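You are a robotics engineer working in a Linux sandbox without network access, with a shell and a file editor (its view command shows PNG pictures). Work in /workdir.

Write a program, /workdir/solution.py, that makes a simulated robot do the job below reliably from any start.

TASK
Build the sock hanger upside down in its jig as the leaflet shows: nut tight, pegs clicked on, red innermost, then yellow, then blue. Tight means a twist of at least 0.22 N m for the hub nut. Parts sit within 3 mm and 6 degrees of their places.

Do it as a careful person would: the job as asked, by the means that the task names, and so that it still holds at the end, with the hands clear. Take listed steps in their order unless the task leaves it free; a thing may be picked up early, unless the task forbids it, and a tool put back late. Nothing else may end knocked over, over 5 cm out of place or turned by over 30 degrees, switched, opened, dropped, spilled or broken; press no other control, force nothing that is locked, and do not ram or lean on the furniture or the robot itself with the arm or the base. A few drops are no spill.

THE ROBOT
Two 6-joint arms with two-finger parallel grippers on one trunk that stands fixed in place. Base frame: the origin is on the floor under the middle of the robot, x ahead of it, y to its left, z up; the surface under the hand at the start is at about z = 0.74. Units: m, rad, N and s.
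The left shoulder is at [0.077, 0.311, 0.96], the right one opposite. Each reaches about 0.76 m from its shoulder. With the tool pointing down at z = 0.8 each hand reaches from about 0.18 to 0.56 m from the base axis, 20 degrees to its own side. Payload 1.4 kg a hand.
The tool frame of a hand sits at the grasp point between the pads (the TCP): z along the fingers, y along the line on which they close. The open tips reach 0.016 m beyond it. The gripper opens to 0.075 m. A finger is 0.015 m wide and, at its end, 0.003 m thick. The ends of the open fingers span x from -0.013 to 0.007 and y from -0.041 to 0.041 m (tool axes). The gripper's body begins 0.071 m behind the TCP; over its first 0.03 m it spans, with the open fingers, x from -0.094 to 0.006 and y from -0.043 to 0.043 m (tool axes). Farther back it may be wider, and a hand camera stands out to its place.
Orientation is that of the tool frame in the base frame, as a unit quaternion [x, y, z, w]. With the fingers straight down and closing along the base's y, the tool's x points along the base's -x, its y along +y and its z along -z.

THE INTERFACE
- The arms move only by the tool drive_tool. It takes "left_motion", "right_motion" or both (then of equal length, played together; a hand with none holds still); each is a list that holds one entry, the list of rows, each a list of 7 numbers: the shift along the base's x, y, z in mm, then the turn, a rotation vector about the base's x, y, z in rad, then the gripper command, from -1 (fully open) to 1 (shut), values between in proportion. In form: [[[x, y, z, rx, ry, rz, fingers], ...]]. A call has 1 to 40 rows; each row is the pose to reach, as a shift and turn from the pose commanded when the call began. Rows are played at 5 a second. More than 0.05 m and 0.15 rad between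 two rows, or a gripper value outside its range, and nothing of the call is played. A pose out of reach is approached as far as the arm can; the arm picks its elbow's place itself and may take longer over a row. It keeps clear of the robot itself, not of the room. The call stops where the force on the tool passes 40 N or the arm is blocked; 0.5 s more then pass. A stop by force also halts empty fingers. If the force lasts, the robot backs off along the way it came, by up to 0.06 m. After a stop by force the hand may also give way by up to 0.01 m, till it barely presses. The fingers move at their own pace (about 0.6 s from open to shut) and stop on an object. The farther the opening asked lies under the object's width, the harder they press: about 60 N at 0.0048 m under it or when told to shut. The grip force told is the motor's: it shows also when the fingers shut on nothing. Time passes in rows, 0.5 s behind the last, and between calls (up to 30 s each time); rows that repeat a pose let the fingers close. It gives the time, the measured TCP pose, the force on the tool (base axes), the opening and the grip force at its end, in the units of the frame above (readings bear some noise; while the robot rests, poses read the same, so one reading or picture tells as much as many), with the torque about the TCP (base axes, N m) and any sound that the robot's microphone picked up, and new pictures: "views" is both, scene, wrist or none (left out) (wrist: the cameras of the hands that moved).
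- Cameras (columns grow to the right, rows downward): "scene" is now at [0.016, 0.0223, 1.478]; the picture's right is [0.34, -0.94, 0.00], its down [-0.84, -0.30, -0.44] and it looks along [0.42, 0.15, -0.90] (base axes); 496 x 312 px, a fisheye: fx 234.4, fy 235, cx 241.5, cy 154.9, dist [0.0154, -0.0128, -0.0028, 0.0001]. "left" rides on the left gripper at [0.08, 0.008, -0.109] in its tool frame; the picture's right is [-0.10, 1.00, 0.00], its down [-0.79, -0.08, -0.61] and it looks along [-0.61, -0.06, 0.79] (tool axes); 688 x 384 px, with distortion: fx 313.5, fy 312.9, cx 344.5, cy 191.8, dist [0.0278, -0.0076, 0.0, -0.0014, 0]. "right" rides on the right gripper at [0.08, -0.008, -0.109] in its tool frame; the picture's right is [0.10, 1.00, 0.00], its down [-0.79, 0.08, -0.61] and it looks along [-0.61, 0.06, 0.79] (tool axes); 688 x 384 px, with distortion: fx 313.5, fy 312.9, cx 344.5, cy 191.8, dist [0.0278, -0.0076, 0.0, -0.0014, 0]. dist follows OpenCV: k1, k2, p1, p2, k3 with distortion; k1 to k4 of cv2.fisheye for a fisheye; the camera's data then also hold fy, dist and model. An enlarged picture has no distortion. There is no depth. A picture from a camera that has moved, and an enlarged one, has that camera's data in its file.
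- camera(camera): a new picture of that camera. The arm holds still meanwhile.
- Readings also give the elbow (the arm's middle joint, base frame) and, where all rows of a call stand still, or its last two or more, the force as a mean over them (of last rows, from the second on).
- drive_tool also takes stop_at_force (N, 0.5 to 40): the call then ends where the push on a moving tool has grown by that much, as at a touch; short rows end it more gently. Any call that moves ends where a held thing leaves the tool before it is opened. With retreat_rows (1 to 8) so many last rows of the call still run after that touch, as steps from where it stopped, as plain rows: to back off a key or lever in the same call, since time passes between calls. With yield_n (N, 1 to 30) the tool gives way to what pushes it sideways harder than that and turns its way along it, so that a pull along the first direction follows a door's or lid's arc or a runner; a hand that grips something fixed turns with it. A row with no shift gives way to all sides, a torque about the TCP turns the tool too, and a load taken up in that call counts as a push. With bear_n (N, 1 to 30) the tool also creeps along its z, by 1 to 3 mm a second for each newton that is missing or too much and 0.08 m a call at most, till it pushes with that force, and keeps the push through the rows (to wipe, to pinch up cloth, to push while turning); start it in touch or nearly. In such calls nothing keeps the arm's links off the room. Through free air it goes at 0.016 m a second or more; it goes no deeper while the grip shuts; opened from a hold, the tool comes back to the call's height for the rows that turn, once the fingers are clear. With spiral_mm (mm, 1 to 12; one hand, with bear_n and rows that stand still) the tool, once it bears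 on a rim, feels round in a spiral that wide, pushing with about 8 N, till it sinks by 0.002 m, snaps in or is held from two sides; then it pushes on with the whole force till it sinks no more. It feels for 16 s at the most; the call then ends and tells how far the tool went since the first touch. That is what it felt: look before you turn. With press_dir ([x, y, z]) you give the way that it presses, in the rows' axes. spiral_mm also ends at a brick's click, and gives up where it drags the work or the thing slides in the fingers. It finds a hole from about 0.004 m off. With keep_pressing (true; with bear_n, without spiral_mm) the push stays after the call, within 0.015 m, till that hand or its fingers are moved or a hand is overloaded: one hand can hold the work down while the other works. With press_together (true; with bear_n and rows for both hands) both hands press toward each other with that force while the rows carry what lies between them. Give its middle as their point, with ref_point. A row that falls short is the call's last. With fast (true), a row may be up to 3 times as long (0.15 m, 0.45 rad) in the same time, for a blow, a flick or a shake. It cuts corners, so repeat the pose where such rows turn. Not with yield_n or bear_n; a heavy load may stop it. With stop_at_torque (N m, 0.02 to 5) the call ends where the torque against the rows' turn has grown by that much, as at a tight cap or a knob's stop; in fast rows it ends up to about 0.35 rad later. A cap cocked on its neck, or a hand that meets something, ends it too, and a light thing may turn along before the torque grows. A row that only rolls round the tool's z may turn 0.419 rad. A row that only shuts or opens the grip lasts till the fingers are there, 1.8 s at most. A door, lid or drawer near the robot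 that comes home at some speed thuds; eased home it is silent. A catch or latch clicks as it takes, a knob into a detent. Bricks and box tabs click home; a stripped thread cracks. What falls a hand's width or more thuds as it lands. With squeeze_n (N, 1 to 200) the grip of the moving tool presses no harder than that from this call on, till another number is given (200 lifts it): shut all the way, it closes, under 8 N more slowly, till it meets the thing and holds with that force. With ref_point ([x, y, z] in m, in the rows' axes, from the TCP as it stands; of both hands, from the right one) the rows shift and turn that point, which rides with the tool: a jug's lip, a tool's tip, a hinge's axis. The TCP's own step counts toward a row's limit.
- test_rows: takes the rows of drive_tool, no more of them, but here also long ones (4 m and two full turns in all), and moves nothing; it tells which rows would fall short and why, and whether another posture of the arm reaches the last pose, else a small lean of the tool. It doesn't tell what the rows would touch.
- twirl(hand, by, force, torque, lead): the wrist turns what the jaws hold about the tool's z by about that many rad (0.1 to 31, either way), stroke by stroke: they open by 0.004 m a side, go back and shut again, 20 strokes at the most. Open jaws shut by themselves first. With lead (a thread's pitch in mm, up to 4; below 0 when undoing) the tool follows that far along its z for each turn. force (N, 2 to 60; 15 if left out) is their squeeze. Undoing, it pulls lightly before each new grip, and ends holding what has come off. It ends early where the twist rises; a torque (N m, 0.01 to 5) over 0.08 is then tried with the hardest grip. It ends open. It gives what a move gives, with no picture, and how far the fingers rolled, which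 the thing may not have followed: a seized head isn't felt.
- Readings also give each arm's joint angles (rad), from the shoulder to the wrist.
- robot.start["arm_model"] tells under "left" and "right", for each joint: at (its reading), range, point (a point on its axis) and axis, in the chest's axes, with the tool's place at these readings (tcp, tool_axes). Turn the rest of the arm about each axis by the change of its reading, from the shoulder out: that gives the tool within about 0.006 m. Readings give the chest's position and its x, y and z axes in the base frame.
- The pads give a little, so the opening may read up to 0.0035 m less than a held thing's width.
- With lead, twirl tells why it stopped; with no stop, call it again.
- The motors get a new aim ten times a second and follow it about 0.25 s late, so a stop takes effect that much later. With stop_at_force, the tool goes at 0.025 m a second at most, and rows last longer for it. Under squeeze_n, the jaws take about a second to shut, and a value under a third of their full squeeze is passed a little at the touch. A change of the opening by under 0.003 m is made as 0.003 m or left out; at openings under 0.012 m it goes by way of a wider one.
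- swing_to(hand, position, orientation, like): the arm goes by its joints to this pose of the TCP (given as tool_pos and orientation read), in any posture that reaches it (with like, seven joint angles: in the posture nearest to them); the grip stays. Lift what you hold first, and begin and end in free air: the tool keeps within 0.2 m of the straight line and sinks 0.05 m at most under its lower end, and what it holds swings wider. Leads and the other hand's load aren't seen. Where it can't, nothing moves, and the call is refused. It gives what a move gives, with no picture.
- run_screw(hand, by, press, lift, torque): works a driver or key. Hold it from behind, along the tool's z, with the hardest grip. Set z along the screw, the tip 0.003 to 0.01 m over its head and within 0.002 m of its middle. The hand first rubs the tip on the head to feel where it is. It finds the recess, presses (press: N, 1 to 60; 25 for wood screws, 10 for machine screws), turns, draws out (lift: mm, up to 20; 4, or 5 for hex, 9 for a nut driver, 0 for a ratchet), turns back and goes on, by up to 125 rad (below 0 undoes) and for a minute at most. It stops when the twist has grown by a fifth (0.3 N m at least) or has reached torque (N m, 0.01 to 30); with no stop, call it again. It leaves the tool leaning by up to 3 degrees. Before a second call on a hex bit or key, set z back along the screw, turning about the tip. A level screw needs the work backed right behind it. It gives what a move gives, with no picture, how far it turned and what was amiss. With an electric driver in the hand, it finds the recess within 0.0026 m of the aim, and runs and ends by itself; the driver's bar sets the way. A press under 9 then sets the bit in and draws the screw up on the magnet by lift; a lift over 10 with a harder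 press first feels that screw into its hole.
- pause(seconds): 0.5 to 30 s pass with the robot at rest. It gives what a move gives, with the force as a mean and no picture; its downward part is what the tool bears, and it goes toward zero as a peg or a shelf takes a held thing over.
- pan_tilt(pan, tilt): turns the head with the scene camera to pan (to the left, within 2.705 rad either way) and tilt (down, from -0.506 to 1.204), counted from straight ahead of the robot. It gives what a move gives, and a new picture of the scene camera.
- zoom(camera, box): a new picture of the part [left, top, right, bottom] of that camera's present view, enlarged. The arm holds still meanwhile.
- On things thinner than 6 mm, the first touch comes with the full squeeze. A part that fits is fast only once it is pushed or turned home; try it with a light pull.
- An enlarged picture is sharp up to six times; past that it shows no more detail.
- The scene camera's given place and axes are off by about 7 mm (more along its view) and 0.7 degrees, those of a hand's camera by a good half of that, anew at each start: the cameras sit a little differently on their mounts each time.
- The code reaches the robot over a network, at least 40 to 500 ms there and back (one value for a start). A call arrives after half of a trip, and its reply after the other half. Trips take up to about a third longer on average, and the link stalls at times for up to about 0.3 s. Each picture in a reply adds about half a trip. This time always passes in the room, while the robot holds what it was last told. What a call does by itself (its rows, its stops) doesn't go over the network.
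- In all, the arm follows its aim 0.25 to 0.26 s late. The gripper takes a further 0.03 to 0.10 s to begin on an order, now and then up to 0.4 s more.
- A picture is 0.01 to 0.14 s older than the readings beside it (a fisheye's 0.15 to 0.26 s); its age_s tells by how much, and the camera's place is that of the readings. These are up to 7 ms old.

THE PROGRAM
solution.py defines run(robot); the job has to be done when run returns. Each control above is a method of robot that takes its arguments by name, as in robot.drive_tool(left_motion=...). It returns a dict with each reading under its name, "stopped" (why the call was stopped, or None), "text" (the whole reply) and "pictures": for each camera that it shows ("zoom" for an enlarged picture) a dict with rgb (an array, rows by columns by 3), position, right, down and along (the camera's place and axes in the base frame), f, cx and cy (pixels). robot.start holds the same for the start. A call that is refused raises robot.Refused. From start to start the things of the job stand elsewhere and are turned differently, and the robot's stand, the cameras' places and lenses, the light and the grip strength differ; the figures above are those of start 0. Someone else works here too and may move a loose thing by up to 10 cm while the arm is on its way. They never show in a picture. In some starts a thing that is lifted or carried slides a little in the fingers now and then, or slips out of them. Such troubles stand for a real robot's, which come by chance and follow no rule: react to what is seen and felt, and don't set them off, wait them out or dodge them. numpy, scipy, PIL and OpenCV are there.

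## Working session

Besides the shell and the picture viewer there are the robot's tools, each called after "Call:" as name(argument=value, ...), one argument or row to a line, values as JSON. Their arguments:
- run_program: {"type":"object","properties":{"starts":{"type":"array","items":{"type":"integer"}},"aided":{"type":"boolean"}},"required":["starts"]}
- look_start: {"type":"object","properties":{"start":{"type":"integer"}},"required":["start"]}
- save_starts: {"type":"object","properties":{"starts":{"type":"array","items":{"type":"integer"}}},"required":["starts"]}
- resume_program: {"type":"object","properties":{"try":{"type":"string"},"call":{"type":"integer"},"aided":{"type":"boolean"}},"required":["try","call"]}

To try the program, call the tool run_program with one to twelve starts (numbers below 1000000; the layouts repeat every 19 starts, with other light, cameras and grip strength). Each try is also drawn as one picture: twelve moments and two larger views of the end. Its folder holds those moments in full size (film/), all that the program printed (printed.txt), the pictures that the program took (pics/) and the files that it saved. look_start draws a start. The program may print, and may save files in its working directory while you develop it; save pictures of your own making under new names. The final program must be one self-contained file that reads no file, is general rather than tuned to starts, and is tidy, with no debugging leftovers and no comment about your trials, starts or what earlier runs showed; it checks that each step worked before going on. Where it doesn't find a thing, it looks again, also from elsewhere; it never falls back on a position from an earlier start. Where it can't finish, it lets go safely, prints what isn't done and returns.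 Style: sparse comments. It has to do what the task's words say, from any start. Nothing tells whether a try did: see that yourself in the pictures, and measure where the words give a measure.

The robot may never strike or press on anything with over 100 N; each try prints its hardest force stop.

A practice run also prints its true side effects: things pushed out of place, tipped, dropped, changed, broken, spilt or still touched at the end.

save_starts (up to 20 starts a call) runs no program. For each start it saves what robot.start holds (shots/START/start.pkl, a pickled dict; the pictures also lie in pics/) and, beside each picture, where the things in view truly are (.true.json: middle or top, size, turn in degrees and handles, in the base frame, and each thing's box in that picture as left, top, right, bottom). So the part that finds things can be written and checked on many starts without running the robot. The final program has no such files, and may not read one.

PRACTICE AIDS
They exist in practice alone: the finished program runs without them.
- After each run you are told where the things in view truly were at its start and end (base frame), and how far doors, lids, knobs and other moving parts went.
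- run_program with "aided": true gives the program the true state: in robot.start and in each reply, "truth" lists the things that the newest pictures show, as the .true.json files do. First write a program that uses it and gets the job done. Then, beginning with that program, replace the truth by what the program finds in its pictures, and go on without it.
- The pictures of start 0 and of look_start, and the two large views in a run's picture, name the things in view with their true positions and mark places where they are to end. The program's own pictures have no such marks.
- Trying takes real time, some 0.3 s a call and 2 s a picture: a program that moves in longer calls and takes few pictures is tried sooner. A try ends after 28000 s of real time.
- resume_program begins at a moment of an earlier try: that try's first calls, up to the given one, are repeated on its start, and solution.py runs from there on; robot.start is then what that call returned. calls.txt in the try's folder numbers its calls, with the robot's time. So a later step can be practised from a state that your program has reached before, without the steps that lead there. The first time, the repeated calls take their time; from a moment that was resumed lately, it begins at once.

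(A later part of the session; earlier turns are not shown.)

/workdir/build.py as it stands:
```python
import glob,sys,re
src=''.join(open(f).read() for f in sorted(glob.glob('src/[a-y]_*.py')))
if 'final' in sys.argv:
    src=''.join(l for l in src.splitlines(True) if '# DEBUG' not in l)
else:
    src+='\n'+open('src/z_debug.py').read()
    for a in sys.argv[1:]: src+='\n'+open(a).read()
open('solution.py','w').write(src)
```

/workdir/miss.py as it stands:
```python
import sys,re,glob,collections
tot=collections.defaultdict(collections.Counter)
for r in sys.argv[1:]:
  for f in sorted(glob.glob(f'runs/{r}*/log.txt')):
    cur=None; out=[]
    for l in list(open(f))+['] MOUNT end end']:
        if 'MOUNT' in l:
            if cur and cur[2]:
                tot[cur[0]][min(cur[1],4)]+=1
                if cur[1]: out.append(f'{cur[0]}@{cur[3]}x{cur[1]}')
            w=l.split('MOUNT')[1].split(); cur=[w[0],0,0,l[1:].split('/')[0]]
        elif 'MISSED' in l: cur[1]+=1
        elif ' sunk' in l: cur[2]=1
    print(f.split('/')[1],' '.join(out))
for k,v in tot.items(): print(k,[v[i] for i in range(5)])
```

Call:
run_program(
  starts=[0,2,3,7,8,9,10,11,12,13,15,18],
)

```text
start 0: the program ran to its end; ended at 1441 s after 599 calls; force stops 0; side effects: none; picture: runs/033_start0/film.png
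truly, at the start (base frame, m): hanger hook middle [0.334, 0.129, 0.751], turned -25.0 degrees; hanger hub middle [0.534, -0.196, 0.747], turned -2.0 degrees; hanger arm middle [0.597, 0.262, 0.75], turned -72.0 degrees; hanger arm middle [0.449, -0.465, 0.75], turned 19.0 degrees; hanger arm middle [0.423, 0.373, 0.75], turned -12.0 degrees; hanger arm middle [0.475, -0.607, 0.75], turned 34.0 degrees; hub nut middle [0.318, -0.06, 0.75], turned 170.0 degrees; hanger peg middle [0.463, 0.227, 0.791], turned 4.0 degrees; hanger peg middle [0.56, -0.331, 0.791], turned -5.0 degrees; hanger peg middle [0.519, -0.284, 0.791], turned -5.0 degrees; hanger peg middle [0.469, 0.139, 0.791], turned 4.0 degrees; hanger peg middle [0.512, -0.371, 0.791], turned -5.0 degrees; hanger peg middle [0.421, 0.18, 0.791], turned 4.0 degrees; hanger peg middle [0.557, -0.375, 0.791], turned -5.0 degrees; hanger peg middle [0.424, 0.136, 0.791], turned 4.0 degrees; hanger peg middle [0.564, -0.287, 0.791], turned -5.0 degrees
truly, at the end (base frame, m): hanger hub middle [0.482, -0.082, 0.83], turned -44.0 degrees; hanger arm middle [0.548, -0.142, 0.837], turned -41.0 degrees; hanger arm middle [0.416, -0.022, 0.837], turned 138.0 degrees; hanger arm middle [0.422, -0.149, 0.837], turned -131.0 degrees; hanger arm middle [0.543, -0.016, 0.837], turned 47.0 degrees; hub nut middle [0.482, -0.083, 0.849], turned -55.0 degrees; hanger peg middle [0.431, -0.035, 0.876], turned -42.0 degrees; hanger peg middle [0.561, -0.331, 0.791], turned -5.0 degrees; hanger peg middle [0.52, -0.284, 0.791], turned -5.0 degrees; hanger peg middle [0.53, -0.031, 0.876], turned 48.0 degrees; hanger peg middle [0.513, -0.371, 0.791], turned -5.0 degrees; hanger peg middle [0.421, 0.18, 0.791], turned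 4.0 degrees; hanger peg middle [0.646, -0.394, 0.75], turned -22.0 degrees; hanger peg middle [0.424, 0.136, 0.791], turned 4.0 degrees; hanger peg middle [0.565, -0.287, 0.791], turned -5.0 degrees; hanger peg middle [0.435, -0.134, 0.876], turned -132.0 degrees
Stopped because the red peg lies where it cannot be taken. Not fitted: 1 x red peg, 4 x yellow peg, 4 x blue peg.

start 2: the program ran to its end; ended at 1635 s after 732 calls; force stops 0; side effects: none; picture: runs/033_start2/film.png
truly, at the start (base frame, m): hanger hook middle [0.21, 0.095, 0.751], turned -6.0 degrees; hanger hub middle [0.269, -0.081, 0.747], turned -6.0 degrees; hanger arm middle [0.452, 0.271, 0.75], turned -1.0 degrees; hanger arm middle [0.214, -0.301, 0.75], turned -80.0 degrees; hanger arm middle [0.307, 0.376, 0.75], turned -164.0 degrees; hanger arm middle [0.416, -0.609, 0.75], turned 97.0 degrees; hub nut middle [0.364, -0.234, 0.75], turned 120.0 degrees; hanger peg middle [0.442, 0.122, 0.791], turned -32.0 degrees; hanger peg middle [0.502, -0.303, 0.791], turned 3.0 degrees; hanger peg middle [0.455, -0.261, 0.791], turned 3.0 degrees; hanger peg middle [0.396, 0.047, 0.791], turned -32.0 degrees; hanger peg middle [0.46, -0.349, 0.791], turned 3.0 degrees; hanger peg middle [0.381, 0.109, 0.791], turned -32.0 degrees; hanger peg middle [0.505, -0.347, 0.791], turned 3.0 degrees; hanger peg middle [0.358, 0.071, 0.791], turned -32.0 degrees; hanger peg middle [0.5, -0.259, 0.791], turned 3.0 degrees
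truly, at the end (base frame, m): hanger hook middle [0.374, -0.065, 0.803], turned 134.0 degrees; hanger hub middle [0.374, -0.065, 0.83], turned 43.0 degrees; hanger arm middle [0.439, -0.002, 0.837], turned 44.0 degrees; hanger arm middle [0.437, -0.129, 0.837], turned -45.0 degrees; hanger arm middle [0.311, -0.001, 0.837], turned 135.0 degrees; hanger arm middle [0.31, -0.128, 0.837], turned -135.0 degrees; hub nut middle [0.374, -0.065, 0.849], turned -169.0 degrees; hanger peg middle [0.425, -0.016, 0.876], turned -135.0 degrees; hanger peg middle [0.454, -0.147, 0.876], turned 135.0 degrees; hanger peg middle [0.486, -0.179, 0.876], turned -45.0 degrees; hanger peg middle [0.324, -0.114, 0.876], turned 46.0 degrees; hanger peg middle [0.292, -0.146, 0.876], turned 46.0 degrees; hanger peg middle [0.489, 0.047, 0.876], turned 45.0 degrees; hanger peg middle [0.325, -0.015, 0.876], turned 136.0 degrees; hanger peg middle [0.457, 0.015, 0.876], turned 44.0 degrees; hanger peg middle [0.261, -0.178, 0.876], turned -135.0 degrees
The sock hanger is built.

start 3: the program ran to its end; ended at 1675 s after 737 calls; force stops 1, the hardest at 40 N; side effects: none; picture: runs/033_start3/film.png
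truly, at the start (base frame, m): hanger hook middle [0.348, 0.203, 0.751], turned -9.0 degrees; hanger hub middle [0.336, -0.239, 0.747], turned 38.0 degrees; hanger arm middle [0.49, 0.363, 0.75], turned -22.0 degrees; hanger arm middle [0.385, -0.346, 0.75], turned -7.0 degrees; hanger arm middle [0.558, 0.481, 0.75], turned 158.0 degrees; hanger arm middle [0.508, -0.436, 0.75], turned -11.0 degrees; hub nut middle [0.452, -0.116, 0.75], turned -149.0 degrees; hanger peg middle [0.525, 0.262, 0.791], turned 2.0 degrees; hanger peg middle [0.507, -0.253, 0.791], turned -6.0 degrees; hanger peg middle [0.467, -0.204, 0.791], turned -6.0 degrees; hanger peg middle [0.529, 0.174, 0.791], turned 2.0 degrees; hanger peg middle [0.457, -0.292, 0.791], turned -6.0 degrees; hanger peg middle [0.482, 0.216, 0.791], turned 2.0 degrees; hanger peg middle [0.502, -0.297, 0.791], turned -6.0 degrees; hanger peg middle [0.484, 0.172, 0.791], turned 2.0 degrees; hanger peg middle [0.512, -0.209, 0.791], turned -6.0 degrees
truly, at the end (base frame, m): hanger hook middle [0.461, 0.017, 0.803], turned -50.0 degrees; hanger hub middle [0.461, 0.018, 0.83], turned -50.0 degrees; hanger arm middle [0.394, -0.042, 0.837], turned -138.0 degrees; hanger arm middle [0.528, 0.077, 0.837], turned 42.0 degrees; hanger arm middle [0.402, 0.085, 0.837], turned 132.0 degrees; hanger arm middle [0.52, -0.05, 0.837], turned -48.0 degrees; hub nut middle [0.46, 0.017, 0.849], turned -60.0 degrees; hanger peg middle [0.408, -0.028, 0.876], turned 42.0 degrees; hanger peg middle [0.537, -0.069, 0.876], turned -49.0 degrees; hanger peg middle [0.467, -0.204, 0.791], turned -7.0 degrees; hanger peg middle [0.514, 0.064, 0.876], turned 43.0 degrees; hanger peg middle [0.375, -0.058, 0.876], turned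 42.0 degrees; hanger peg middle [0.486, 0.462, 0.777], turned 97.0 degrees; hanger peg middle [0.415, 0.07, 0.876], turned -48.0 degrees; hanger peg middle [0.385, 0.104, 0.876], turned 133.0 degrees; hanger peg middle [0.512, -0.209, 0.791], turned -7.0 degrees
Stopped because the yellow peg lies where it cannot be taken. Not fitted: 1 x yellow peg, 4 x blue peg.

start 7: the program ran to its end; ended at 1675 s after 687 calls; force stops 0; side effects: none; picture: runs/033_start7/film.png
truly, at the start (base frame, m): hanger hook middle [0.274, 0.083, 0.751], turned 33.0 degrees; hanger hub middle [0.26, -0.266, 0.747], turned -18.0 degrees; hanger arm middle [0.352, 0.279, 0.75], turned 166.0 degrees; hanger arm middle [0.487, -0.6, 0.75], turned -130.0 degrees; hanger arm middle [0.329, 0.352, 0.75], turned -165.0 degrees; hanger arm middle [0.506, -0.457, 0.75], turned -28.0 degrees; hub nut middle [0.284, -0.497, 0.75], turned 13.0 degrees; hanger peg middle [0.444, 0.175, 0.791], turned 13.0 degrees; hanger peg middle [0.5, -0.325, 0.791], turned -22.0 degrees; hanger peg middle [0.475, -0.267, 0.791], turned -22.0 degrees; hanger peg middle [0.464, 0.089, 0.791], turned 13.0 degrees; hanger peg middle [0.442, -0.349, 0.791], turned -22.0 degrees; hanger peg middle [0.41, 0.122, 0.791], turned 13.0 degrees; hanger peg middle [0.483, -0.366, 0.791], turned -22.0 degrees; hanger peg middle [0.42, 0.079, 0.791], turned 13.0 degrees; hanger peg middle [0.517, -0.284, 0.791], turned -22.0 degrees
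truly, at the end (base frame, m): hanger hook middle [0.405, -0.089, 0.803], turned 137.0 degrees; hanger hub middle [0.405, -0.088, 0.83], turned 137.0 degrees; hanger arm middle [0.338, -0.03, 0.837], turned 140.0 degrees; hanger arm middle [0.473, -0.148, 0.837], turned -41.0 degrees; hanger arm middle [0.346, -0.155, 0.837], turned -131.0 degrees; hanger arm middle [0.465, -0.021, 0.837], turned 49.0 degrees; hub nut middle [0.405, -0.089, 0.849], turned 165.0 degrees; hanger peg middle [0.452, -0.036, 0.876], turned 50.0 degrees; hanger peg middle [0.492, -0.164, 0.876], turned -41.0 degrees; hanger peg middle [0.525, -0.194, 0.876], turned -41.0 degrees; hanger peg middle [0.359, -0.14, 0.876], turned 49.0 degrees; hanger peg middle [0.329, -0.174, 0.876], turned -131.0 degrees; hanger peg middle [0.51, 0.033, 0.876], turned 50.0 degrees; hanger peg middle [0.458, -0.135, 0.876], turned -41.0 degrees; hanger peg middle [0.319, -0.013, 0.876], turned -39.0 degrees; hanger peg middle [0.299, -0.208, 0.876], turned 49.0 degrees
The sock hanger is built.

start 8: the program ran to its end; ended at 1896 s after 747 calls; force stops 0; side effects: none; picture: runs/033_start8/film.png
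truly, at the start (base frame, m): hanger hook middle [0.325, 0.286, 0.751], turned 6.0 degrees; hanger hub middle [0.359, -0.351, 0.747], turned 110.0 degrees; hanger arm middle [0.477, 0.187, 0.75], turned -4.0 degrees; hanger arm middle [0.602, -0.262, 0.75], turned -80.0 degrees; hanger arm middle [0.46, 0.509, 0.75], turned 126.0 degrees; hanger arm middle [0.336, -0.217, 0.75], turned 76.0 degrees; hub nut middle [0.503, -0.047, 0.75], turned 127.0 degrees; hanger peg middle [0.451, 0.357, 0.791], turned 24.0 degrees; hanger peg middle [0.532, -0.211, 0.791], turned 2.0 degrees; hanger peg middle [0.485, -0.169, 0.791], turned 2.0 degrees; hanger peg middle [0.487, 0.277, 0.791], turned 24.0 degrees; hanger peg middle [0.489, -0.257, 0.791], turned 2.0 degrees; hanger peg middle [0.428, 0.299, 0.791], turned 24.0 degrees; hanger peg middle [0.533, -0.255, 0.791], turned 2.0 degrees; hanger peg middle [0.446, 0.259, 0.791], turned 24.0 degrees; hanger peg middle [0.53, -0.167, 0.791], turned 2.0 degrees
truly, at the end (base frame, m): hanger hub middle [0.476, 0.042, 0.83], turned 49.0 degrees; hanger arm middle [0.545, -0.016, 0.837], turned -40.0 degrees; hanger arm middle [0.533, 0.111, 0.837], turned 51.0 degrees; hanger arm middle [0.408, 0.099, 0.837], turned 140.0 degrees; hanger arm middle [0.418, -0.026, 0.837], turned -130.0 degrees; hub nut middle [0.476, 0.042, 0.849], turned 137.0 degrees; hanger peg middle [0.423, 0.087, 0.876], turned -39.0 degrees; hanger peg middle [0.564, -0.032, 0.876], turned -41.0 degrees; hanger peg middle [0.599, -0.061, 0.876], turned -40.0 degrees; hanger peg middle [0.521, 0.096, 0.876], turned 51.0 degrees; hanger peg middle [0.402, -0.045, 0.876], turned 50.0 degrees; hanger peg middle [0.577, 0.166, 0.876], turned 51.0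 degrees; hanger peg middle [0.431, -0.011, 0.876], turned 50.0 degrees; hanger peg middle [0.388, 0.116, 0.876], turned -40.0 degrees; hanger peg middle [0.373, -0.079, 0.876], turned 50.0 degrees; hanger peg middle [0.53, -0.003, 0.876], turned -40.0 degrees
The sock hanger is built.

start 9: the program ran to its end; ended at 2050 s after 769 calls; force stops 0; side effects: none; picture: runs/033_start9/film.png
truly, at the start (base frame, m): hanger hook middle [0.327, 0.173, 0.751], turned -30.0 degrees; hanger hub middle [0.305, -0.076, 0.747], turned 145.0 degrees; hanger arm middle [0.299, 0.4, 0.75], turned -85.0 degrees; hanger arm middle [0.37, -0.533, 0.75], turned 103.0 degrees; hanger arm middle [0.373, 0.484, 0.75], turned -95.0 degrees; hanger arm middle [0.332, -0.286, 0.75], turned 86.0 degrees; hub nut middle [0.656, -0.26, 0.75], turned -18.0 degrees; hanger peg middle [0.504, 0.325, 0.791], turned -13.0 degrees; hanger peg middle [0.488, -0.162, 0.791], turned 12.0 degrees; hanger peg middle [0.435, -0.128, 0.791], turned 12.0 degrees; hanger peg middle [0.484, 0.239, 0.791], turned -13.0 degrees; hanger peg middle [0.453, -0.214, 0.791], turned 12.0 degrees; hanger peg middle [0.45, 0.292, 0.791], turned -13.0 degrees; hanger peg middle [0.497, -0.205, 0.791], turned 12.0 degrees; hanger peg middle [0.44, 0.249, 0.791], turned -13.0 degrees; hanger peg middle [0.479, -0.119, 0.791], turned 12.0 degrees
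truly, at the end (base frame, m): hanger hub middle [0.476, 0.007, 0.83], turned -48.0 degrees; hanger arm middle [0.54, 0.07, 0.837], turned 45.0 degrees; hanger arm middle [0.41, -0.054, 0.837], turned -136.0 degrees; hanger arm middle [0.415, 0.072, 0.837], turned 134.0 degrees; hanger arm middle [0.538, -0.057, 0.837], turned -46.0 degrees; hub nut middle [0.476, 0.007, 0.849], turned 55.0 degrees; hanger peg middle [0.425, -0.041, 0.876], turned -136.0 degrees; hanger peg middle [0.555, -0.076, 0.876], turned -46.0 degrees; hanger peg middle [0.359, -0.103, 0.876], turned -136.0 degrees; hanger peg middle [0.526, 0.056, 0.876], turned -135.0 degrees; hanger peg middle [0.392, -0.072, 0.876], turned -136.0 degrees; hanger peg middle [0.366, 0.122, 0.876], turned 134.0 degrees; hanger peg middle [0.428, 0.058, 0.876], turned 134.0 degrees; hanger peg middle [0.397, 0.09, 0.876], turned -46.0 degrees; hanger peg middle [0.587, -0.107, 0.876], turned -46.0 degrees; hanger peg middle [0.524, -0.043, 0.876], turned -46.0 degrees
The sock hanger is built.

start 10: the program ran to its end; ended at 1580 s after 675 calls; force stops 0; side effects: none; picture: runs/033_start10/film.png
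truly, at the start (base frame, m): hanger hook middle [0.313, 0.23, 0.751], turned -9.0 degrees; hanger hub middle [0.286, -0.154, 0.747], turned 71.0 degrees; hanger arm middle [0.295, 0.461, 0.75], turned -109.0 degrees; hanger arm middle [0.481, -0.406, 0.75], turned -28.0 degrees; hanger arm middle [0.472, 0.456, 0.75], turned 52.0 degrees; hanger arm middle [0.199, -0.488, 0.75], turned -86.0 degrees; hub nut middle [0.299, -0.251, 0.75], turned -23.0 degrees; hanger peg middle [0.437, 0.28, 0.791], turned 13.0 degrees; hanger peg middle [0.43, -0.255, 0.791], turned -10.0 degrees; hanger peg middle [0.393, -0.204, 0.791], turned -10.0 degrees; hanger peg middle [0.457, 0.194, 0.791], turned 13.0 degrees; hanger peg middle [0.378, -0.29, 0.791], turned -10.0 degrees; hanger peg middle [0.404, 0.226, 0.791], turned 13.0 degrees; hanger peg middle [0.423, -0.298, 0.791], turned -10.0 degrees; hanger peg middle [0.414, 0.184, 0.791], turned 13.0 degrees; hanger peg middle [0.438, -0.211, 0.791], turned -10.0 degrees
truly, at the end (base frame, m): hanger hook middle [0.356, -0.021, 0.803], turned -53.0 degrees; hanger hub middle [0.356, -0.021, 0.83], turned -143.0 degrees; hanger arm middle [0.3, 0.049, 0.837], turned 129.0 degrees; hanger arm middle [0.428, 0.035, 0.837], turned 38.0 degrees; hanger arm middle [0.286, -0.077, 0.837], turned -140.0 degrees; hanger arm middle [0.412, -0.091, 0.837], turned -51.0 degrees; hub nut middle [0.356, -0.021, 0.849], turned 24.0 degrees; hanger peg middle [0.312, 0.034, 0.876], turned -50.0 degrees; hanger peg middle [0.428, -0.11, 0.876], turned -51.0 degrees; hanger peg middle [0.456, -0.145, 0.876], turned -51.0 degrees; hanger peg middle [0.412, 0.022, 0.876], turned -142.0 degrees; hanger peg middle [0.267, -0.093, 0.876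], turned 40.0 degrees; hanger peg middle [0.482, 0.078, 0.876], turned 39.0 degrees; hanger peg middle [0.302, -0.065, 0.876], turned -141.0 degrees; hanger peg middle [0.284, 0.069, 0.876], turned 130.0 degrees; hanger peg middle [0.233, -0.122, 0.876], turned 39.0 degrees
The sock hanger is built.

start 11: the program ran to its end; ended at 1362 s after 649 calls; force stops 0; side effects: none; picture: runs/033_start11/film.png
truly, at the start (base frame, m): hanger hook middle [0.272, 0.231, 0.751], turned -15.0 degrees; hanger hub middle [0.268, -0.206, 0.747], turned 33.0 degrees; hanger arm middle [0.381, 0.5, 0.75], turned -154.0 degrees; hanger arm middle [0.499, -0.308, 0.75], turned 71.0 degrees; hanger arm middle [0.472, 0.264, 0.75], turned 163.0 degrees; hanger arm middle [0.558, -0.466, 0.75], turned 71.0 degrees; hub nut middle [0.277, 0.006, 0.75], turned 48.0 degrees; hanger peg middle [0.466, 0.152, 0.791], turned -43.0 degrees; hanger peg middle [0.398, -0.31, 0.791], turned -20.0 degrees; hanger peg middle [0.37, -0.254, 0.791], turned -20.0 degrees; hanger peg middle [0.406, 0.088, 0.791], turned -43.0 degrees; hanger peg middle [0.341, -0.337, 0.791], turned -20.0 degrees; hanger peg middle [0.403, 0.151, 0.791], turned -43.0 degrees; hanger peg middle [0.383, -0.352, 0.791], turned -20.0 degrees; hanger peg middle [0.373, 0.118, 0.791], turned -43.0 degrees; hanger peg middle [0.413, -0.269, 0.791], turned -20.0 degrees
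truly, at the end (base frame, m): hanger hub middle [0.408, -0.023, 0.83], turned -52.0 degrees; hanger arm middle [0.476, 0.035, 0.837], turned 41.0 degrees; hanger arm middle [0.466, -0.091, 0.837], turned -49.0 degrees; hanger arm middle [0.351, 0.047, 0.837], turned 130.0 degrees; hanger arm middle [0.339, -0.079, 0.837], turned -140.0 degrees; hub nut middle [0.408, -0.022, 0.849], turned 147.0 degrees; hanger peg middle [0.462, 0.022, 0.876], turned -139.0 degrees; hanger peg middle [0.319, -0.095, 0.876], turned 39.0 degrees; hanger peg middle [0.511, -0.144, 0.876], turned -50.0 degrees; hanger peg middle [0.363, 0.032, 0.876], turned 131.0 degrees; hanger peg middle [0.482, -0.11, 0.876], turned -49.0 degrees; hanger peg middle [0.305, 0.1, 0.876], turned 131.0 degrees; hanger peg middle [0.354, -0.066, 0.876], turned 40.0 degrees; hanger peg middle [0.495, 0.052, 0.876], turned -139.0 degrees; hanger peg middle [0.285, -0.124, 0.876], turned 39.0 degrees; hanger peg middle [0.453, -0.076, 0.876], turned -50.0 degrees
The sock hanger is built.

start 12: the program ran to its end; ended at 2428 s after 1417 calls; force stops 0; side effects: none; picture: runs/033_start12/film.png
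truly, at the start (base frame, m): hanger hook middle [0.222, 0.147, 0.751], turned -4.0 degrees; hanger hub middle [0.477, -0.19, 0.747], turned 50.0 degrees; hanger arm middle [0.303, 0.384, 0.75], turned -32.0 degrees; hanger arm middle [0.465, -0.405, 0.75], turned -1.0 degrees; hanger arm middle [0.543, 0.181, 0.75], turned -92.0 degrees; hanger arm middle [0.493, -0.496, 0.75], turned -173.0 degrees; hub nut middle [0.369, -0.159, 0.75], turned 94.0 degrees; hanger peg middle [0.395, 0.254, 0.791], turned -11.0 degrees; hanger peg middle [0.385, -0.3, 0.791], turned 8.0 degrees; hanger peg middle [0.334, -0.263, 0.791], turned 8.0 degrees; hanger peg middle [0.378, 0.167, 0.791], turned -11.0 degrees; hanger peg middle [0.346, -0.35, 0.791], turned 8.0 degrees; hanger peg middle [0.342, 0.219, 0.791], turned -11.0 degrees; hanger peg middle [0.391, -0.344, 0.791], turned 8.0 degrees; hanger peg middle [0.334, 0.176, 0.791], turned -11.0 degrees; hanger peg middle [0.379, -0.257, 0.791], turned 8.0 degrees
truly, at the end (base frame, m): hanger hook middle [0.385, -0.015, 0.807], turned 136.0 degrees; hanger hub middle [0.385, -0.016, 0.835], turned 44.0 degrees; hanger arm middle [0.452, 0.044, 0.844], turned 41.0 degrees; hanger arm middle [0.319, 0.046, 0.841], turned 138.0 degrees; hanger arm middle [0.451, -0.077, 0.842], turned -42.0 degrees; hanger arm middle [0.323, -0.08, 0.839], turned -133.0 degrees; hub nut middle [0.384, -0.016, 0.853], turned 160.0 degrees; hanger peg middle [0.333, 0.032, 0.88], turned 136.0 degrees; hanger peg middle [0.385, -0.3, 0.791], turned 8.0 degrees; hanger peg middle [0.334, -0.263, 0.791], turned 8.0 degrees; hanger peg middle [0.541, 0.239, 0.777], turned 30.0 degrees; hanger peg middle [0.346, -0.35, 0.791], turned 8.0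 degrees; hanger peg middle [0.342, 0.219, 0.791], turned -11.0 degrees; hanger peg middle [0.436, -0.065, 0.881], turned 137.0 degrees; hanger peg middle [0.333, 0.176, 0.791], turned -11.0 degrees; hanger peg middle [0.379, -0.257, 0.791], turned 8.0 degrees
Stopped because debug time cap. Not fitted: 1 x red peg, 4 x yellow peg, 4 x blue peg.

start 13: the program ran to its end; ended at 1870 s after 748 calls; force stops 0; side effects: none; picture: runs/033_start13/film.png
truly, at the start (base frame, m): hanger hook middle [0.329, 0.06, 0.751], turned -4.0 degrees; hanger hub middle [0.323, -0.387, 0.747], turned -173.0 degrees; hanger arm middle [0.493, 0.255, 0.75], turned -19.0 degrees; hanger arm middle [0.214, -0.291, 0.75], turned -130.0 degrees; hanger arm middle [0.316, 0.278, 0.75], turned -141.0 degrees; hanger arm middle [0.358, -0.494, 0.75], turned -14.0 degrees; hanger peg middle [0.478, 0.174, 0.791], turned -2.0 degrees; hanger peg middle [0.374, -0.259, 0.791], turned -27.0 degrees; hanger peg middle [0.354, -0.2, 0.791], turned -27.0 degrees; hanger peg middle [0.474, 0.086, 0.791], turned -2.0 degrees; hanger peg middle [0.314, -0.278, 0.791], turned -27.0 degrees; hanger peg middle [0.431, 0.132, 0.791], turned -2.0 degrees; hanger peg middle [0.355, -0.299, 0.791], turned -27.0 degrees; hanger peg middle [0.429, 0.088, 0.791], turned -2.0 degrees; hanger peg middle [0.394, -0.22, 0.791], turned -27.0 degrees; hanger peg middle [0.334, -0.239, 0.791], turned -27.0 degrees
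truly, at the end (base frame, m): hanger hook middle [0.378, -0.094, 0.803], turned -53.0 degrees; hanger hub middle [0.378, -0.094, 0.83], turned -53.0 degrees; hanger arm middle [0.434, -0.163, 0.837], turned -50.0 degrees; hanger arm middle [0.308, -0.151, 0.837], turned -140.0 degrees; hanger arm middle [0.321, -0.024, 0.837], turned 130.0 degrees; hanger arm middle [0.448, -0.038, 0.837], turned 39.0 degrees; hub nut middle [0.378, -0.094, 0.849], turned -25.0 degrees; hanger peg middle [0.334, -0.039, 0.876], turned 130.0 degrees; hanger peg middle [0.45, -0.182, 0.876], turned -51.0 degrees; hanger peg middle [0.254, -0.196, 0.876], turned -140.0 degrees; hanger peg middle [0.433, -0.051, 0.876], turned 38.0 degrees; hanger peg middle [0.289, -0.167, 0.876], turned -139.0 degrees; hanger peg middle [0.503, 0.005, 0.876], turned 39.0 degrees; hanger peg middle [0.421, -0.148, 0.876], turned -51.0 degrees; hanger peg middle [0.305, -0.004, 0.876], turned 130.0 degrees; hanger peg middle [0.478, -0.217, 0.876], turned -51.0 degrees
The sock hanger is built.

start 15: the program ran to its end; ended at 1827 s after 781 calls; force stops 1, the hardest at 40 N; side effects: none; picture: runs/033_start15/film.png
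truly, at the start (base frame, m): hanger hook middle [0.42, 0.104, 0.751], turned 21.0 degrees; hanger hub middle [0.547, -0.227, 0.747], turned 79.0 degrees; hanger arm middle [0.495, 0.244, 0.75], turned 5.0 degrees; hanger arm middle [0.468, -0.485, 0.75], turned -179.0 degrees; hanger arm middle [0.454, 0.383, 0.75], turned -6.0 degrees; hanger arm middle [0.335, -0.498, 0.75], turned 104.0 degrees; hub nut middle [0.371, -0.324, 0.75], turned 75.0 degrees; hanger peg middle [0.631, 0.173, 0.791], turned -10.0 degrees; hanger peg middle [0.539, -0.367, 0.791], turned 3.0 degrees; hanger peg middle [0.492, -0.325, 0.791], turned 3.0 degrees; hanger peg middle [0.616, 0.086, 0.791], turned -10.0 degrees; hanger peg middle [0.497, -0.413, 0.791], turned 3.0 degrees; hanger peg middle [0.58, 0.137, 0.791], turned -10.0 degrees; hanger peg middle [0.542, -0.411, 0.791], turned 3.0 degrees; hanger peg middle [0.572, 0.094, 0.791], turned -10.0 degrees; hanger peg middle [0.537, -0.323, 0.791], turned 3.0 degrees
truly, at the end (base frame, m): hanger hub middle [0.51, -0.113, 0.83], turned 43.0 degrees; hanger arm middle [0.574, -0.175, 0.837], turned -44.0 degrees; hanger arm middle [0.447, -0.177, 0.837], turned -134.0 degrees; hanger arm middle [0.573, -0.049, 0.837], turned 46.0 degrees; hanger arm middle [0.446, -0.05, 0.837], turned 136.0 degrees; hub nut middle [0.51, -0.113, 0.849], turned -179.0 degrees; hanger peg middle [0.461, -0.064, 0.876], turned -44.0 degrees; hanger peg middle [0.592, -0.193, 0.876], turned 136.0 degrees; hanger peg middle [0.625, -0.224, 0.876], turned -44.0 degrees; hanger peg middle [0.56, -0.162, 0.876], turned -44.0 degrees; hanger peg middle [0.43, -0.195, 0.876], turned 46.0 degrees; hanger peg middle [0.395, -0.002, 0.876], turned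 -43.0 degrees; hanger peg middle [0.559, -0.063, 0.876], turned 46.0 degrees; hanger peg middle [0.59, -0.031, 0.876], turned 47.0 degrees; hanger peg middle [0.398, -0.227, 0.876], turned 46.0 degrees; hanger peg middle [0.461, -0.163, 0.876], turned 45.0 degrees
The sock hanger is built.

start 18: the program ran to its end; ended at 557 s after 251 calls; force stops 0; side effects: none; picture: runs/033_start18/film.png
truly, at the start (base frame, m): hanger hook middle [0.308, 0.202, 0.751], turned 18.0 degrees; hanger hub middle [0.488, -0.259, 0.747], turned 122.0 degrees; hanger arm middle [0.296, 0.299, 0.75], turned -178.0 degrees; hanger arm middle [0.54, 0.29, 0.75], turned -3.0 degrees; hanger arm middle [0.332, -0.368, 0.75], turned 159.0 degrees; hub nut middle [0.495, -0.394, 0.75], turned 145.0 degrees; hanger peg middle [0.499, 0.202, 0.791], turned -39.0 degrees; hanger peg middle [0.388, -0.24, 0.791], turned -14.0 degrees; hanger peg middle [0.355, -0.187, 0.791], turned -14.0 degrees; hanger peg middle [0.444, 0.134, 0.791], turned -39.0 degrees; hanger peg middle [0.333, -0.272, 0.791], turned -14.0 degrees; hanger peg middle [0.437, 0.196, 0.791], turned -39.0 degrees; hanger peg middle [0.377, -0.283, 0.791], turned -14.0 degrees; hanger peg middle [0.409, 0.162, 0.791], turned -39.0 degrees; hanger peg middle [0.398, -0.198, 0.791], turned -14.0 degrees; hanger peg middle [0.344, -0.229, 0.791], turned -14.0 degrees
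truly, at the end (base frame, m): hanger hook middle [0.385, -0.067, 0.803], turned 128.0 degrees; hanger hub middle [0.385, -0.068, 0.83], turned -52.0 degrees; hanger arm middle [0.33, 0.004, 0.837], turned 128.0 degrees; hanger arm middle [0.166, -0.385, 0.75], turned -94.0 degrees; hanger arm middle [0.441, -0.138, 0.837], turned -51.0 degrees; hanger arm middle [0.314, -0.124, 0.837], turned -142.0 degrees; hub nut middle [0.495, -0.394, 0.75], turned 145.0 degrees; hanger peg middle [0.499, 0.202, 0.791], turned -39.0 degrees; hanger peg middle [0.388, -0.24, 0.791], turned -14.0 degrees; hanger peg middle [0.355, -0.187, 0.791], turned -14.0 degrees; hanger peg middle [0.444, 0.134, 0.791], turned -39.0 degrees; hanger peg middle [0.333, -0.272, 0.791], turned -14.0 degrees; hanger peg middle [0.437, 0.196, 0.791], turned -39.0 degrees; hanger peg middle [0.377, -0.283, 0.791], turned -14.0 degrees; hanger peg middle [0.409, 0.162, 0.791], turned -39.0 degrees; hanger peg middle [0.398, -0.198, 0.791], turned -14.0 degrees
Stopped because the arm lies where it cannot be taken. Not fitted: 1 x arm, 1 x nut, 4 x red peg, 4 x yellow peg, 4 x blue peg.
```

```bash
cd /workdir; python3 build.py; python3 miss.py 033 | cut -c1-200; for s in 12 3 0 18; do echo == $s; grep -E "TESTDROP|TROUBLE|DETOUR|ASIDE|STOP [^N]|RIVAL|LOCATED|ROSE|thud|crack" runs/033_start$s/log.txt | grep -v torque | cut -c1-170; done
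```

```text
033_start0 
033_start10 
033_start11 
033_start12 red@533x12 red@673x4 red@753x12 red@884x12 red@1027x12 red@1216x12 red@1378x1
033_start13 arm@90x1 yellow@493x1
033_start15 
033_start18 
033_start2 red@482x1
033_start3 arm@161x1
033_start7 
033_start8 
033_start9 
hook [12, 0, 0, 0, 0]
hub [12, 0, 0, 0, 0]
arm [45, 2, 0, 0, 0]
nut [11, 0, 0, 0, 0]
red [40, 2, 0, 0, 6]
yellow [35, 1, 0, 0, 0]
blue [32, 0, 0, 0, 0]
== 12
[70/19] TROUBLE Lost the hub is not where it was
[228/65] TESTDROP nut [ 369.99 -156.64  798.41]
[230/65] TROUBLE Lost test drop
[659/135] TROUBLE Trouble the red peg would not go on
[659/135] ASIDE red peg 0.5967197442615726 [[0.   0.   1.  ]
[870/185] TROUBLE Trouble the red peg would not go on
[870/185] ASIDE red peg 0.5823898852037062 [[0.   0.   1.  ]
[1003/217] TROUBLE Trouble the red peg would not go on
[1003/217] ASIDE red peg 0.58100911593548 [[0.   0.   1.  ]
[1027/223]   LOCATED red peg 1.00 [529.07 222.44 776.18] up [-0.  0.  1.] rest True [1. 1. 1. 1. 1. 1. 1. 1.]
[1202/256] TROUBLE Trouble the red peg would not go on
[1202/256] ASIDE red peg 0.6191896691934187 [[0.   0.   1.  ]
[1355/288] TROUBLE Trouble the red peg would not go on
[1355/288] ASIDE red peg 0.5697169692021115 [[0.   0.   1.  ]
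[1378/294]   LOCATED red peg 1.03 [544.6  235.19 776.5 ] up [ 0.01 -0.    1.  ] rest True [1.03 1.03 1.03 1.03 1.02 1.02 1.01 1.01]
[1404/303] ASIDE red peg 0.644100551770649 [[0.   0.   1.  ]
== 3
[242/69] TESTDROP nut [ 443.11 -102.43  802.03]
[244/69] TROUBLE Lost test drop
[259/73]   LOCATED nut 0.84 [ 446.06 -100.72  749.95] up [ 0.01 -0.    1.  ] rest True [0.84 0.84 0.84 0.84 0.84 0.84 0.84 0.84]
[500/116] STOP stopped in row 6 (right hand): the force on the tool passed its limit at 40 N (the readings are from after the stop); the commanded pose is now the measure
[555/128] TESTDROP yellow peg [477.99 266.75 840.8 ]
[557/128] TROUBLE Lost test drop
[572/132]   LOCATED yellow peg 0.89 [413.47 298.14 750.08] up [-0.99 -0.01 -0.12] rest True [0.89 0.89 0.89 0.89 0.89 0.89 0.89 0.89]
[597/137] DETOUR blue peg left 0.5 [492.64 465.88 740.  ] lean 0.0 25 at [-0.    1.04 62.93] way [ 0.   -0.13 -0.99] 0.0
[613/141] TROUBLE Lost the yellow peg lies where it cannot be taken
[619/141] TROUBLE Lost the yellow peg lies where it cannot be taken
[633/145]   LOCATED yellow peg 0.89 [413.61 298.06 750.31] up [-0.99 -0.01 -0.12] rest True [0.89 0.89 0.89 0.89 0.89 0.89 0.89 0.89]
[633/145] TROUBLE Lost the yellow peg lies where it cannot be taken
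[639/145] TROUBLE Lost the yellow peg lies where it cannot be taken
[653/149]   LOCATED yellow peg 0.90 [413.54 298.01 750.22] up [-0.99 -0.01 -0.12] rest True [0.9  0.9  0.9  0.9  0.9  0.89 0.89 0.89]
[653/149] TROUBLE Lost the yellow peg lies where it cannot be taken
[659/149] TROUBLE Lost the yellow peg lies where it cannot be taken
[673/153]   LOCATED yellow peg 0.90 [413.66 297.85 750.18] up [-0.99 -0.01 -0.12] rest True [0.9  0.89 0.89 0.89 0.89 0.89 0.89 0.89]
[673/153] TROUBLE Lost the yellow peg lies where it cannot be taken
[679/153] TROUBLE Lost the yellow peg lies where it cannot be taken
[693/157]   LOCATED yellow peg 0.90 [413.61 297.97 750.02] up [-0.99 -0.01 -0.12] rest True [0.9 0.9 0.9 0.9 0.9 0.9 0.9 0.9]
[693/157] TROUBLE Lost the yellow peg lies where it cannot be taken
[699/157] TROUBLE Lost the yellow peg lies where it cannot be taken
[713/161]   LOCATED yellow peg 0.89 [413.53 298.15 750.21] up [-0.99 -0.01 -0.12] rest True [0.89 0.89 0.89 0.89 0.89 0.89 0.89 0.89]
[713/161] TROUBLE Lost the yellow peg lies where it cannot be taken
[719/161] TROUBLE Lost the yellow peg lies where it cannot be taken
[733/165]   LOCATED yellow peg 0.90 [413.51 297.98 750.33] up [-0.99 -0.02 -0.12] rest True [0.9  0.9  0.89 0.89 0.89 0.89 0.89 0.89]
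[733/165] TROUBLE Lost the yellow peg lies where it cannot be taken
== 0
[81/20] TESTDROP hub [ 524.36 -192.21  784.14]
[83/20] TROUBLE Lost test drop
[120/32] STOP stopped in row 7 (right hand): the held thing left the tool; the commanded pose is now the measured one []
[121/32] TROUBLE Lost the arm slipped out of the fingers
[206/56] DETOUR arm left 2.0 [ 303.07 -275.54  740.  ] lean 1.2074182697257333e-06 186 at [-44.5    0.    19.26] way [ 0.5   0.   -0.87] 0.4
[389/90] TESTDROP red peg [ 555.96 -364.71  880.89]
[391/90] TROUBLE Lost test drop
[406/94]   LOCATED red peg 0.97 [ 640.58 -385.32  750.9 ] up [-0.99  0.   -0.13] rest True [0.97 0.96 0.96 0.96 0.96 0.96 0.96 0.96]
[469/109] TROUBLE Lost the red peg lies where it cannot be taken
[475/109] TROUBLE Lost the red peg lies where it cannot be taken
[490/113]   LOCATED red peg 0.97 [ 640.96 -385.26  750.71] up [-0.99  0.   -0.12] rest True [0.97 0.97 0.97 0.97 0.97 0.97 0.97 0.97]
[490/113] TROUBLE Lost the red peg lies where it cannot be taken
[496/113] TROUBLE Lost the red peg lies where it cannot be taken
[510/117]   LOCATED red peg 0.98 [ 640.66 -385.42  750.49] up [-0.99  0.   -0.12] rest True [0.98 0.98 0.97 0.97 0.97 0.97 0.97 0.97]
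[510/117] TROUBLE Lost the red peg lies where it cannot be taken
[516/117] TROUBLE Lost the red peg lies where it cannot be taken
[530/121]   LOCATED red peg 0.95 [ 640.32 -385.31  750.78] up [-0.99  0.   -0.13] rest True [0.95 0.95 0.95 0.95 0.95 0.95 0.95 0.95]
[530/121] TROUBLE Lost the red peg lies where it cannot be taken
[536/121] TROUBLE Lost the red peg lies where it cannot be taken
[550/125]   LOCATED red peg 0.98 [ 640.69 -385.6   750.73] up [-0.99  0.   -0.12] rest True [0.98 0.97 0.97 0.97 0.97 0.97 0.97 0.97]
[550/125] TROUBLE Lost the red peg lies where it cannot be taken
[556/125] TROUBLE Lost the red peg lies where it cannot be taken
[570/129]   LOCATED red peg 0.97 [ 640.73 -385.37  750.66] up [-0.99  0.   -0.12] rest True [0.97 0.97 0.97 0.96 0.96 0.96 0.96 0.96]
[570/129] TROUBLE Lost the red peg lies where it cannot be taken
[576/129] TROUBLE Lost the red peg lies where it cannot be taken
[590/133]   LOCATED red peg 0.98 [ 641.1  -385.16  750.33] up [-0.99  0.   -0.12] rest True [0.98 0.98 0.98 0.98 0.98 0.98 0.98 0.98]
[590/133] TROUBLE Lost the red peg lies where it cannot be taken
[596/133] TROUBLE Lost the red peg lies where it cannot be taken
== 18
[101/29] TESTDROP arm [ 348.49 -382.08  798.69]
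[103/29] TROUBLE Lost test drop
[182/53] TROUBLE Lost the arm lies where it cannot be taken
[188/53] TROUBLE Lost the arm lies where it cannot be taken
[193/53] TROUBLE Lost the arm lies where it cannot be taken
[198/53] TROUBLE Lost the arm lies where it cannot be taken
[203/53] TROUBLE Lost the arm lies where it cannot be taken
[208/53] TROUBLE Lost the arm lies where it cannot be taken
[213/53] TROUBLE Lost the arm lies where it cannot be taken
[218/53] TROUBLE Lost the arm lies where it cannot be taken
[223/53] TROUBLE Lost the arm lies where it cannot be taken
[228/53] TROUBLE Lost the arm lies where it cannot be taken
[233/53] TROUBLE Lost the arm lies where it cannot be taken
[238/53] TROUBLE Lost the arm lies where it cannot be taken
[243/53] TROUBLE Lost the arm lies where it cannot be taken
[248/53] TROUBLE Lost the arm lies where it cannot be taken
```

```bash
cd /workdir && wc -l src/*.py && ls runs | tail -30 && cat g.sh l.sh
```

```text
   263 src/a_geom.py
    74 src/b_parts.py
   141 src/c_fit.py
   353 src/d_hand.py
   287 src/e_find.py
   226 src/f_plan.py
   200 src/g_cell.py
   258 src/h_hold.py
   144 src/i_search.py
   491 src/j_job.py
    88 src/z_debug.py
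  2525 total
031_start47
031_start48
031_start49
031_start50
031_start53
031_start56
032_start57
032_start58
032_start59
032_start60
032_start61
032_start62
032_start63
032_start70
032_start71
032_start72
032_start73
032_start74
033_start0
033_start10
033_start11
033_start12
033_start13
033_start15
033_start18
033_start2
033_start3
033_start7
033_start8
033_start9
#!/bin/bash
# g.sh RUN_START [pattern]
grep -E "${2:-TROUBLE|MISSED|DETOUR|ASIDE|RIVAL|slid|LOCATED|TESTDROP|SAVED end|thud|STOP}" runs/$1/log.txt | sed -E 's/ +/ /g' | cut -c1-${W:-150} | awk '{k=$0; sub(/^\[[0-9\/]*\] /,"",k); if(k==p){n++}else{if(n)print "   x" n; n=0; print} p=k} END{if(n)print "   x" n}'
#!/bin/bash
# l.sh RUN a b [exclude]
awk -v a=$2 -v b=$3 '{split(substr($1,2),x,"/"); if(x[1]+0>=a && x[1]+0<=b) print}' runs/$1/log.txt | sed -E 's/ +/ /g; s/\[ /[/g; s/ sd \[.*//; s/([0-9]\.[0-9])[0-9]([] ])/\1\2/g' | grep -vE "${4:-^$}" | cut -c1-${W:-150}
```

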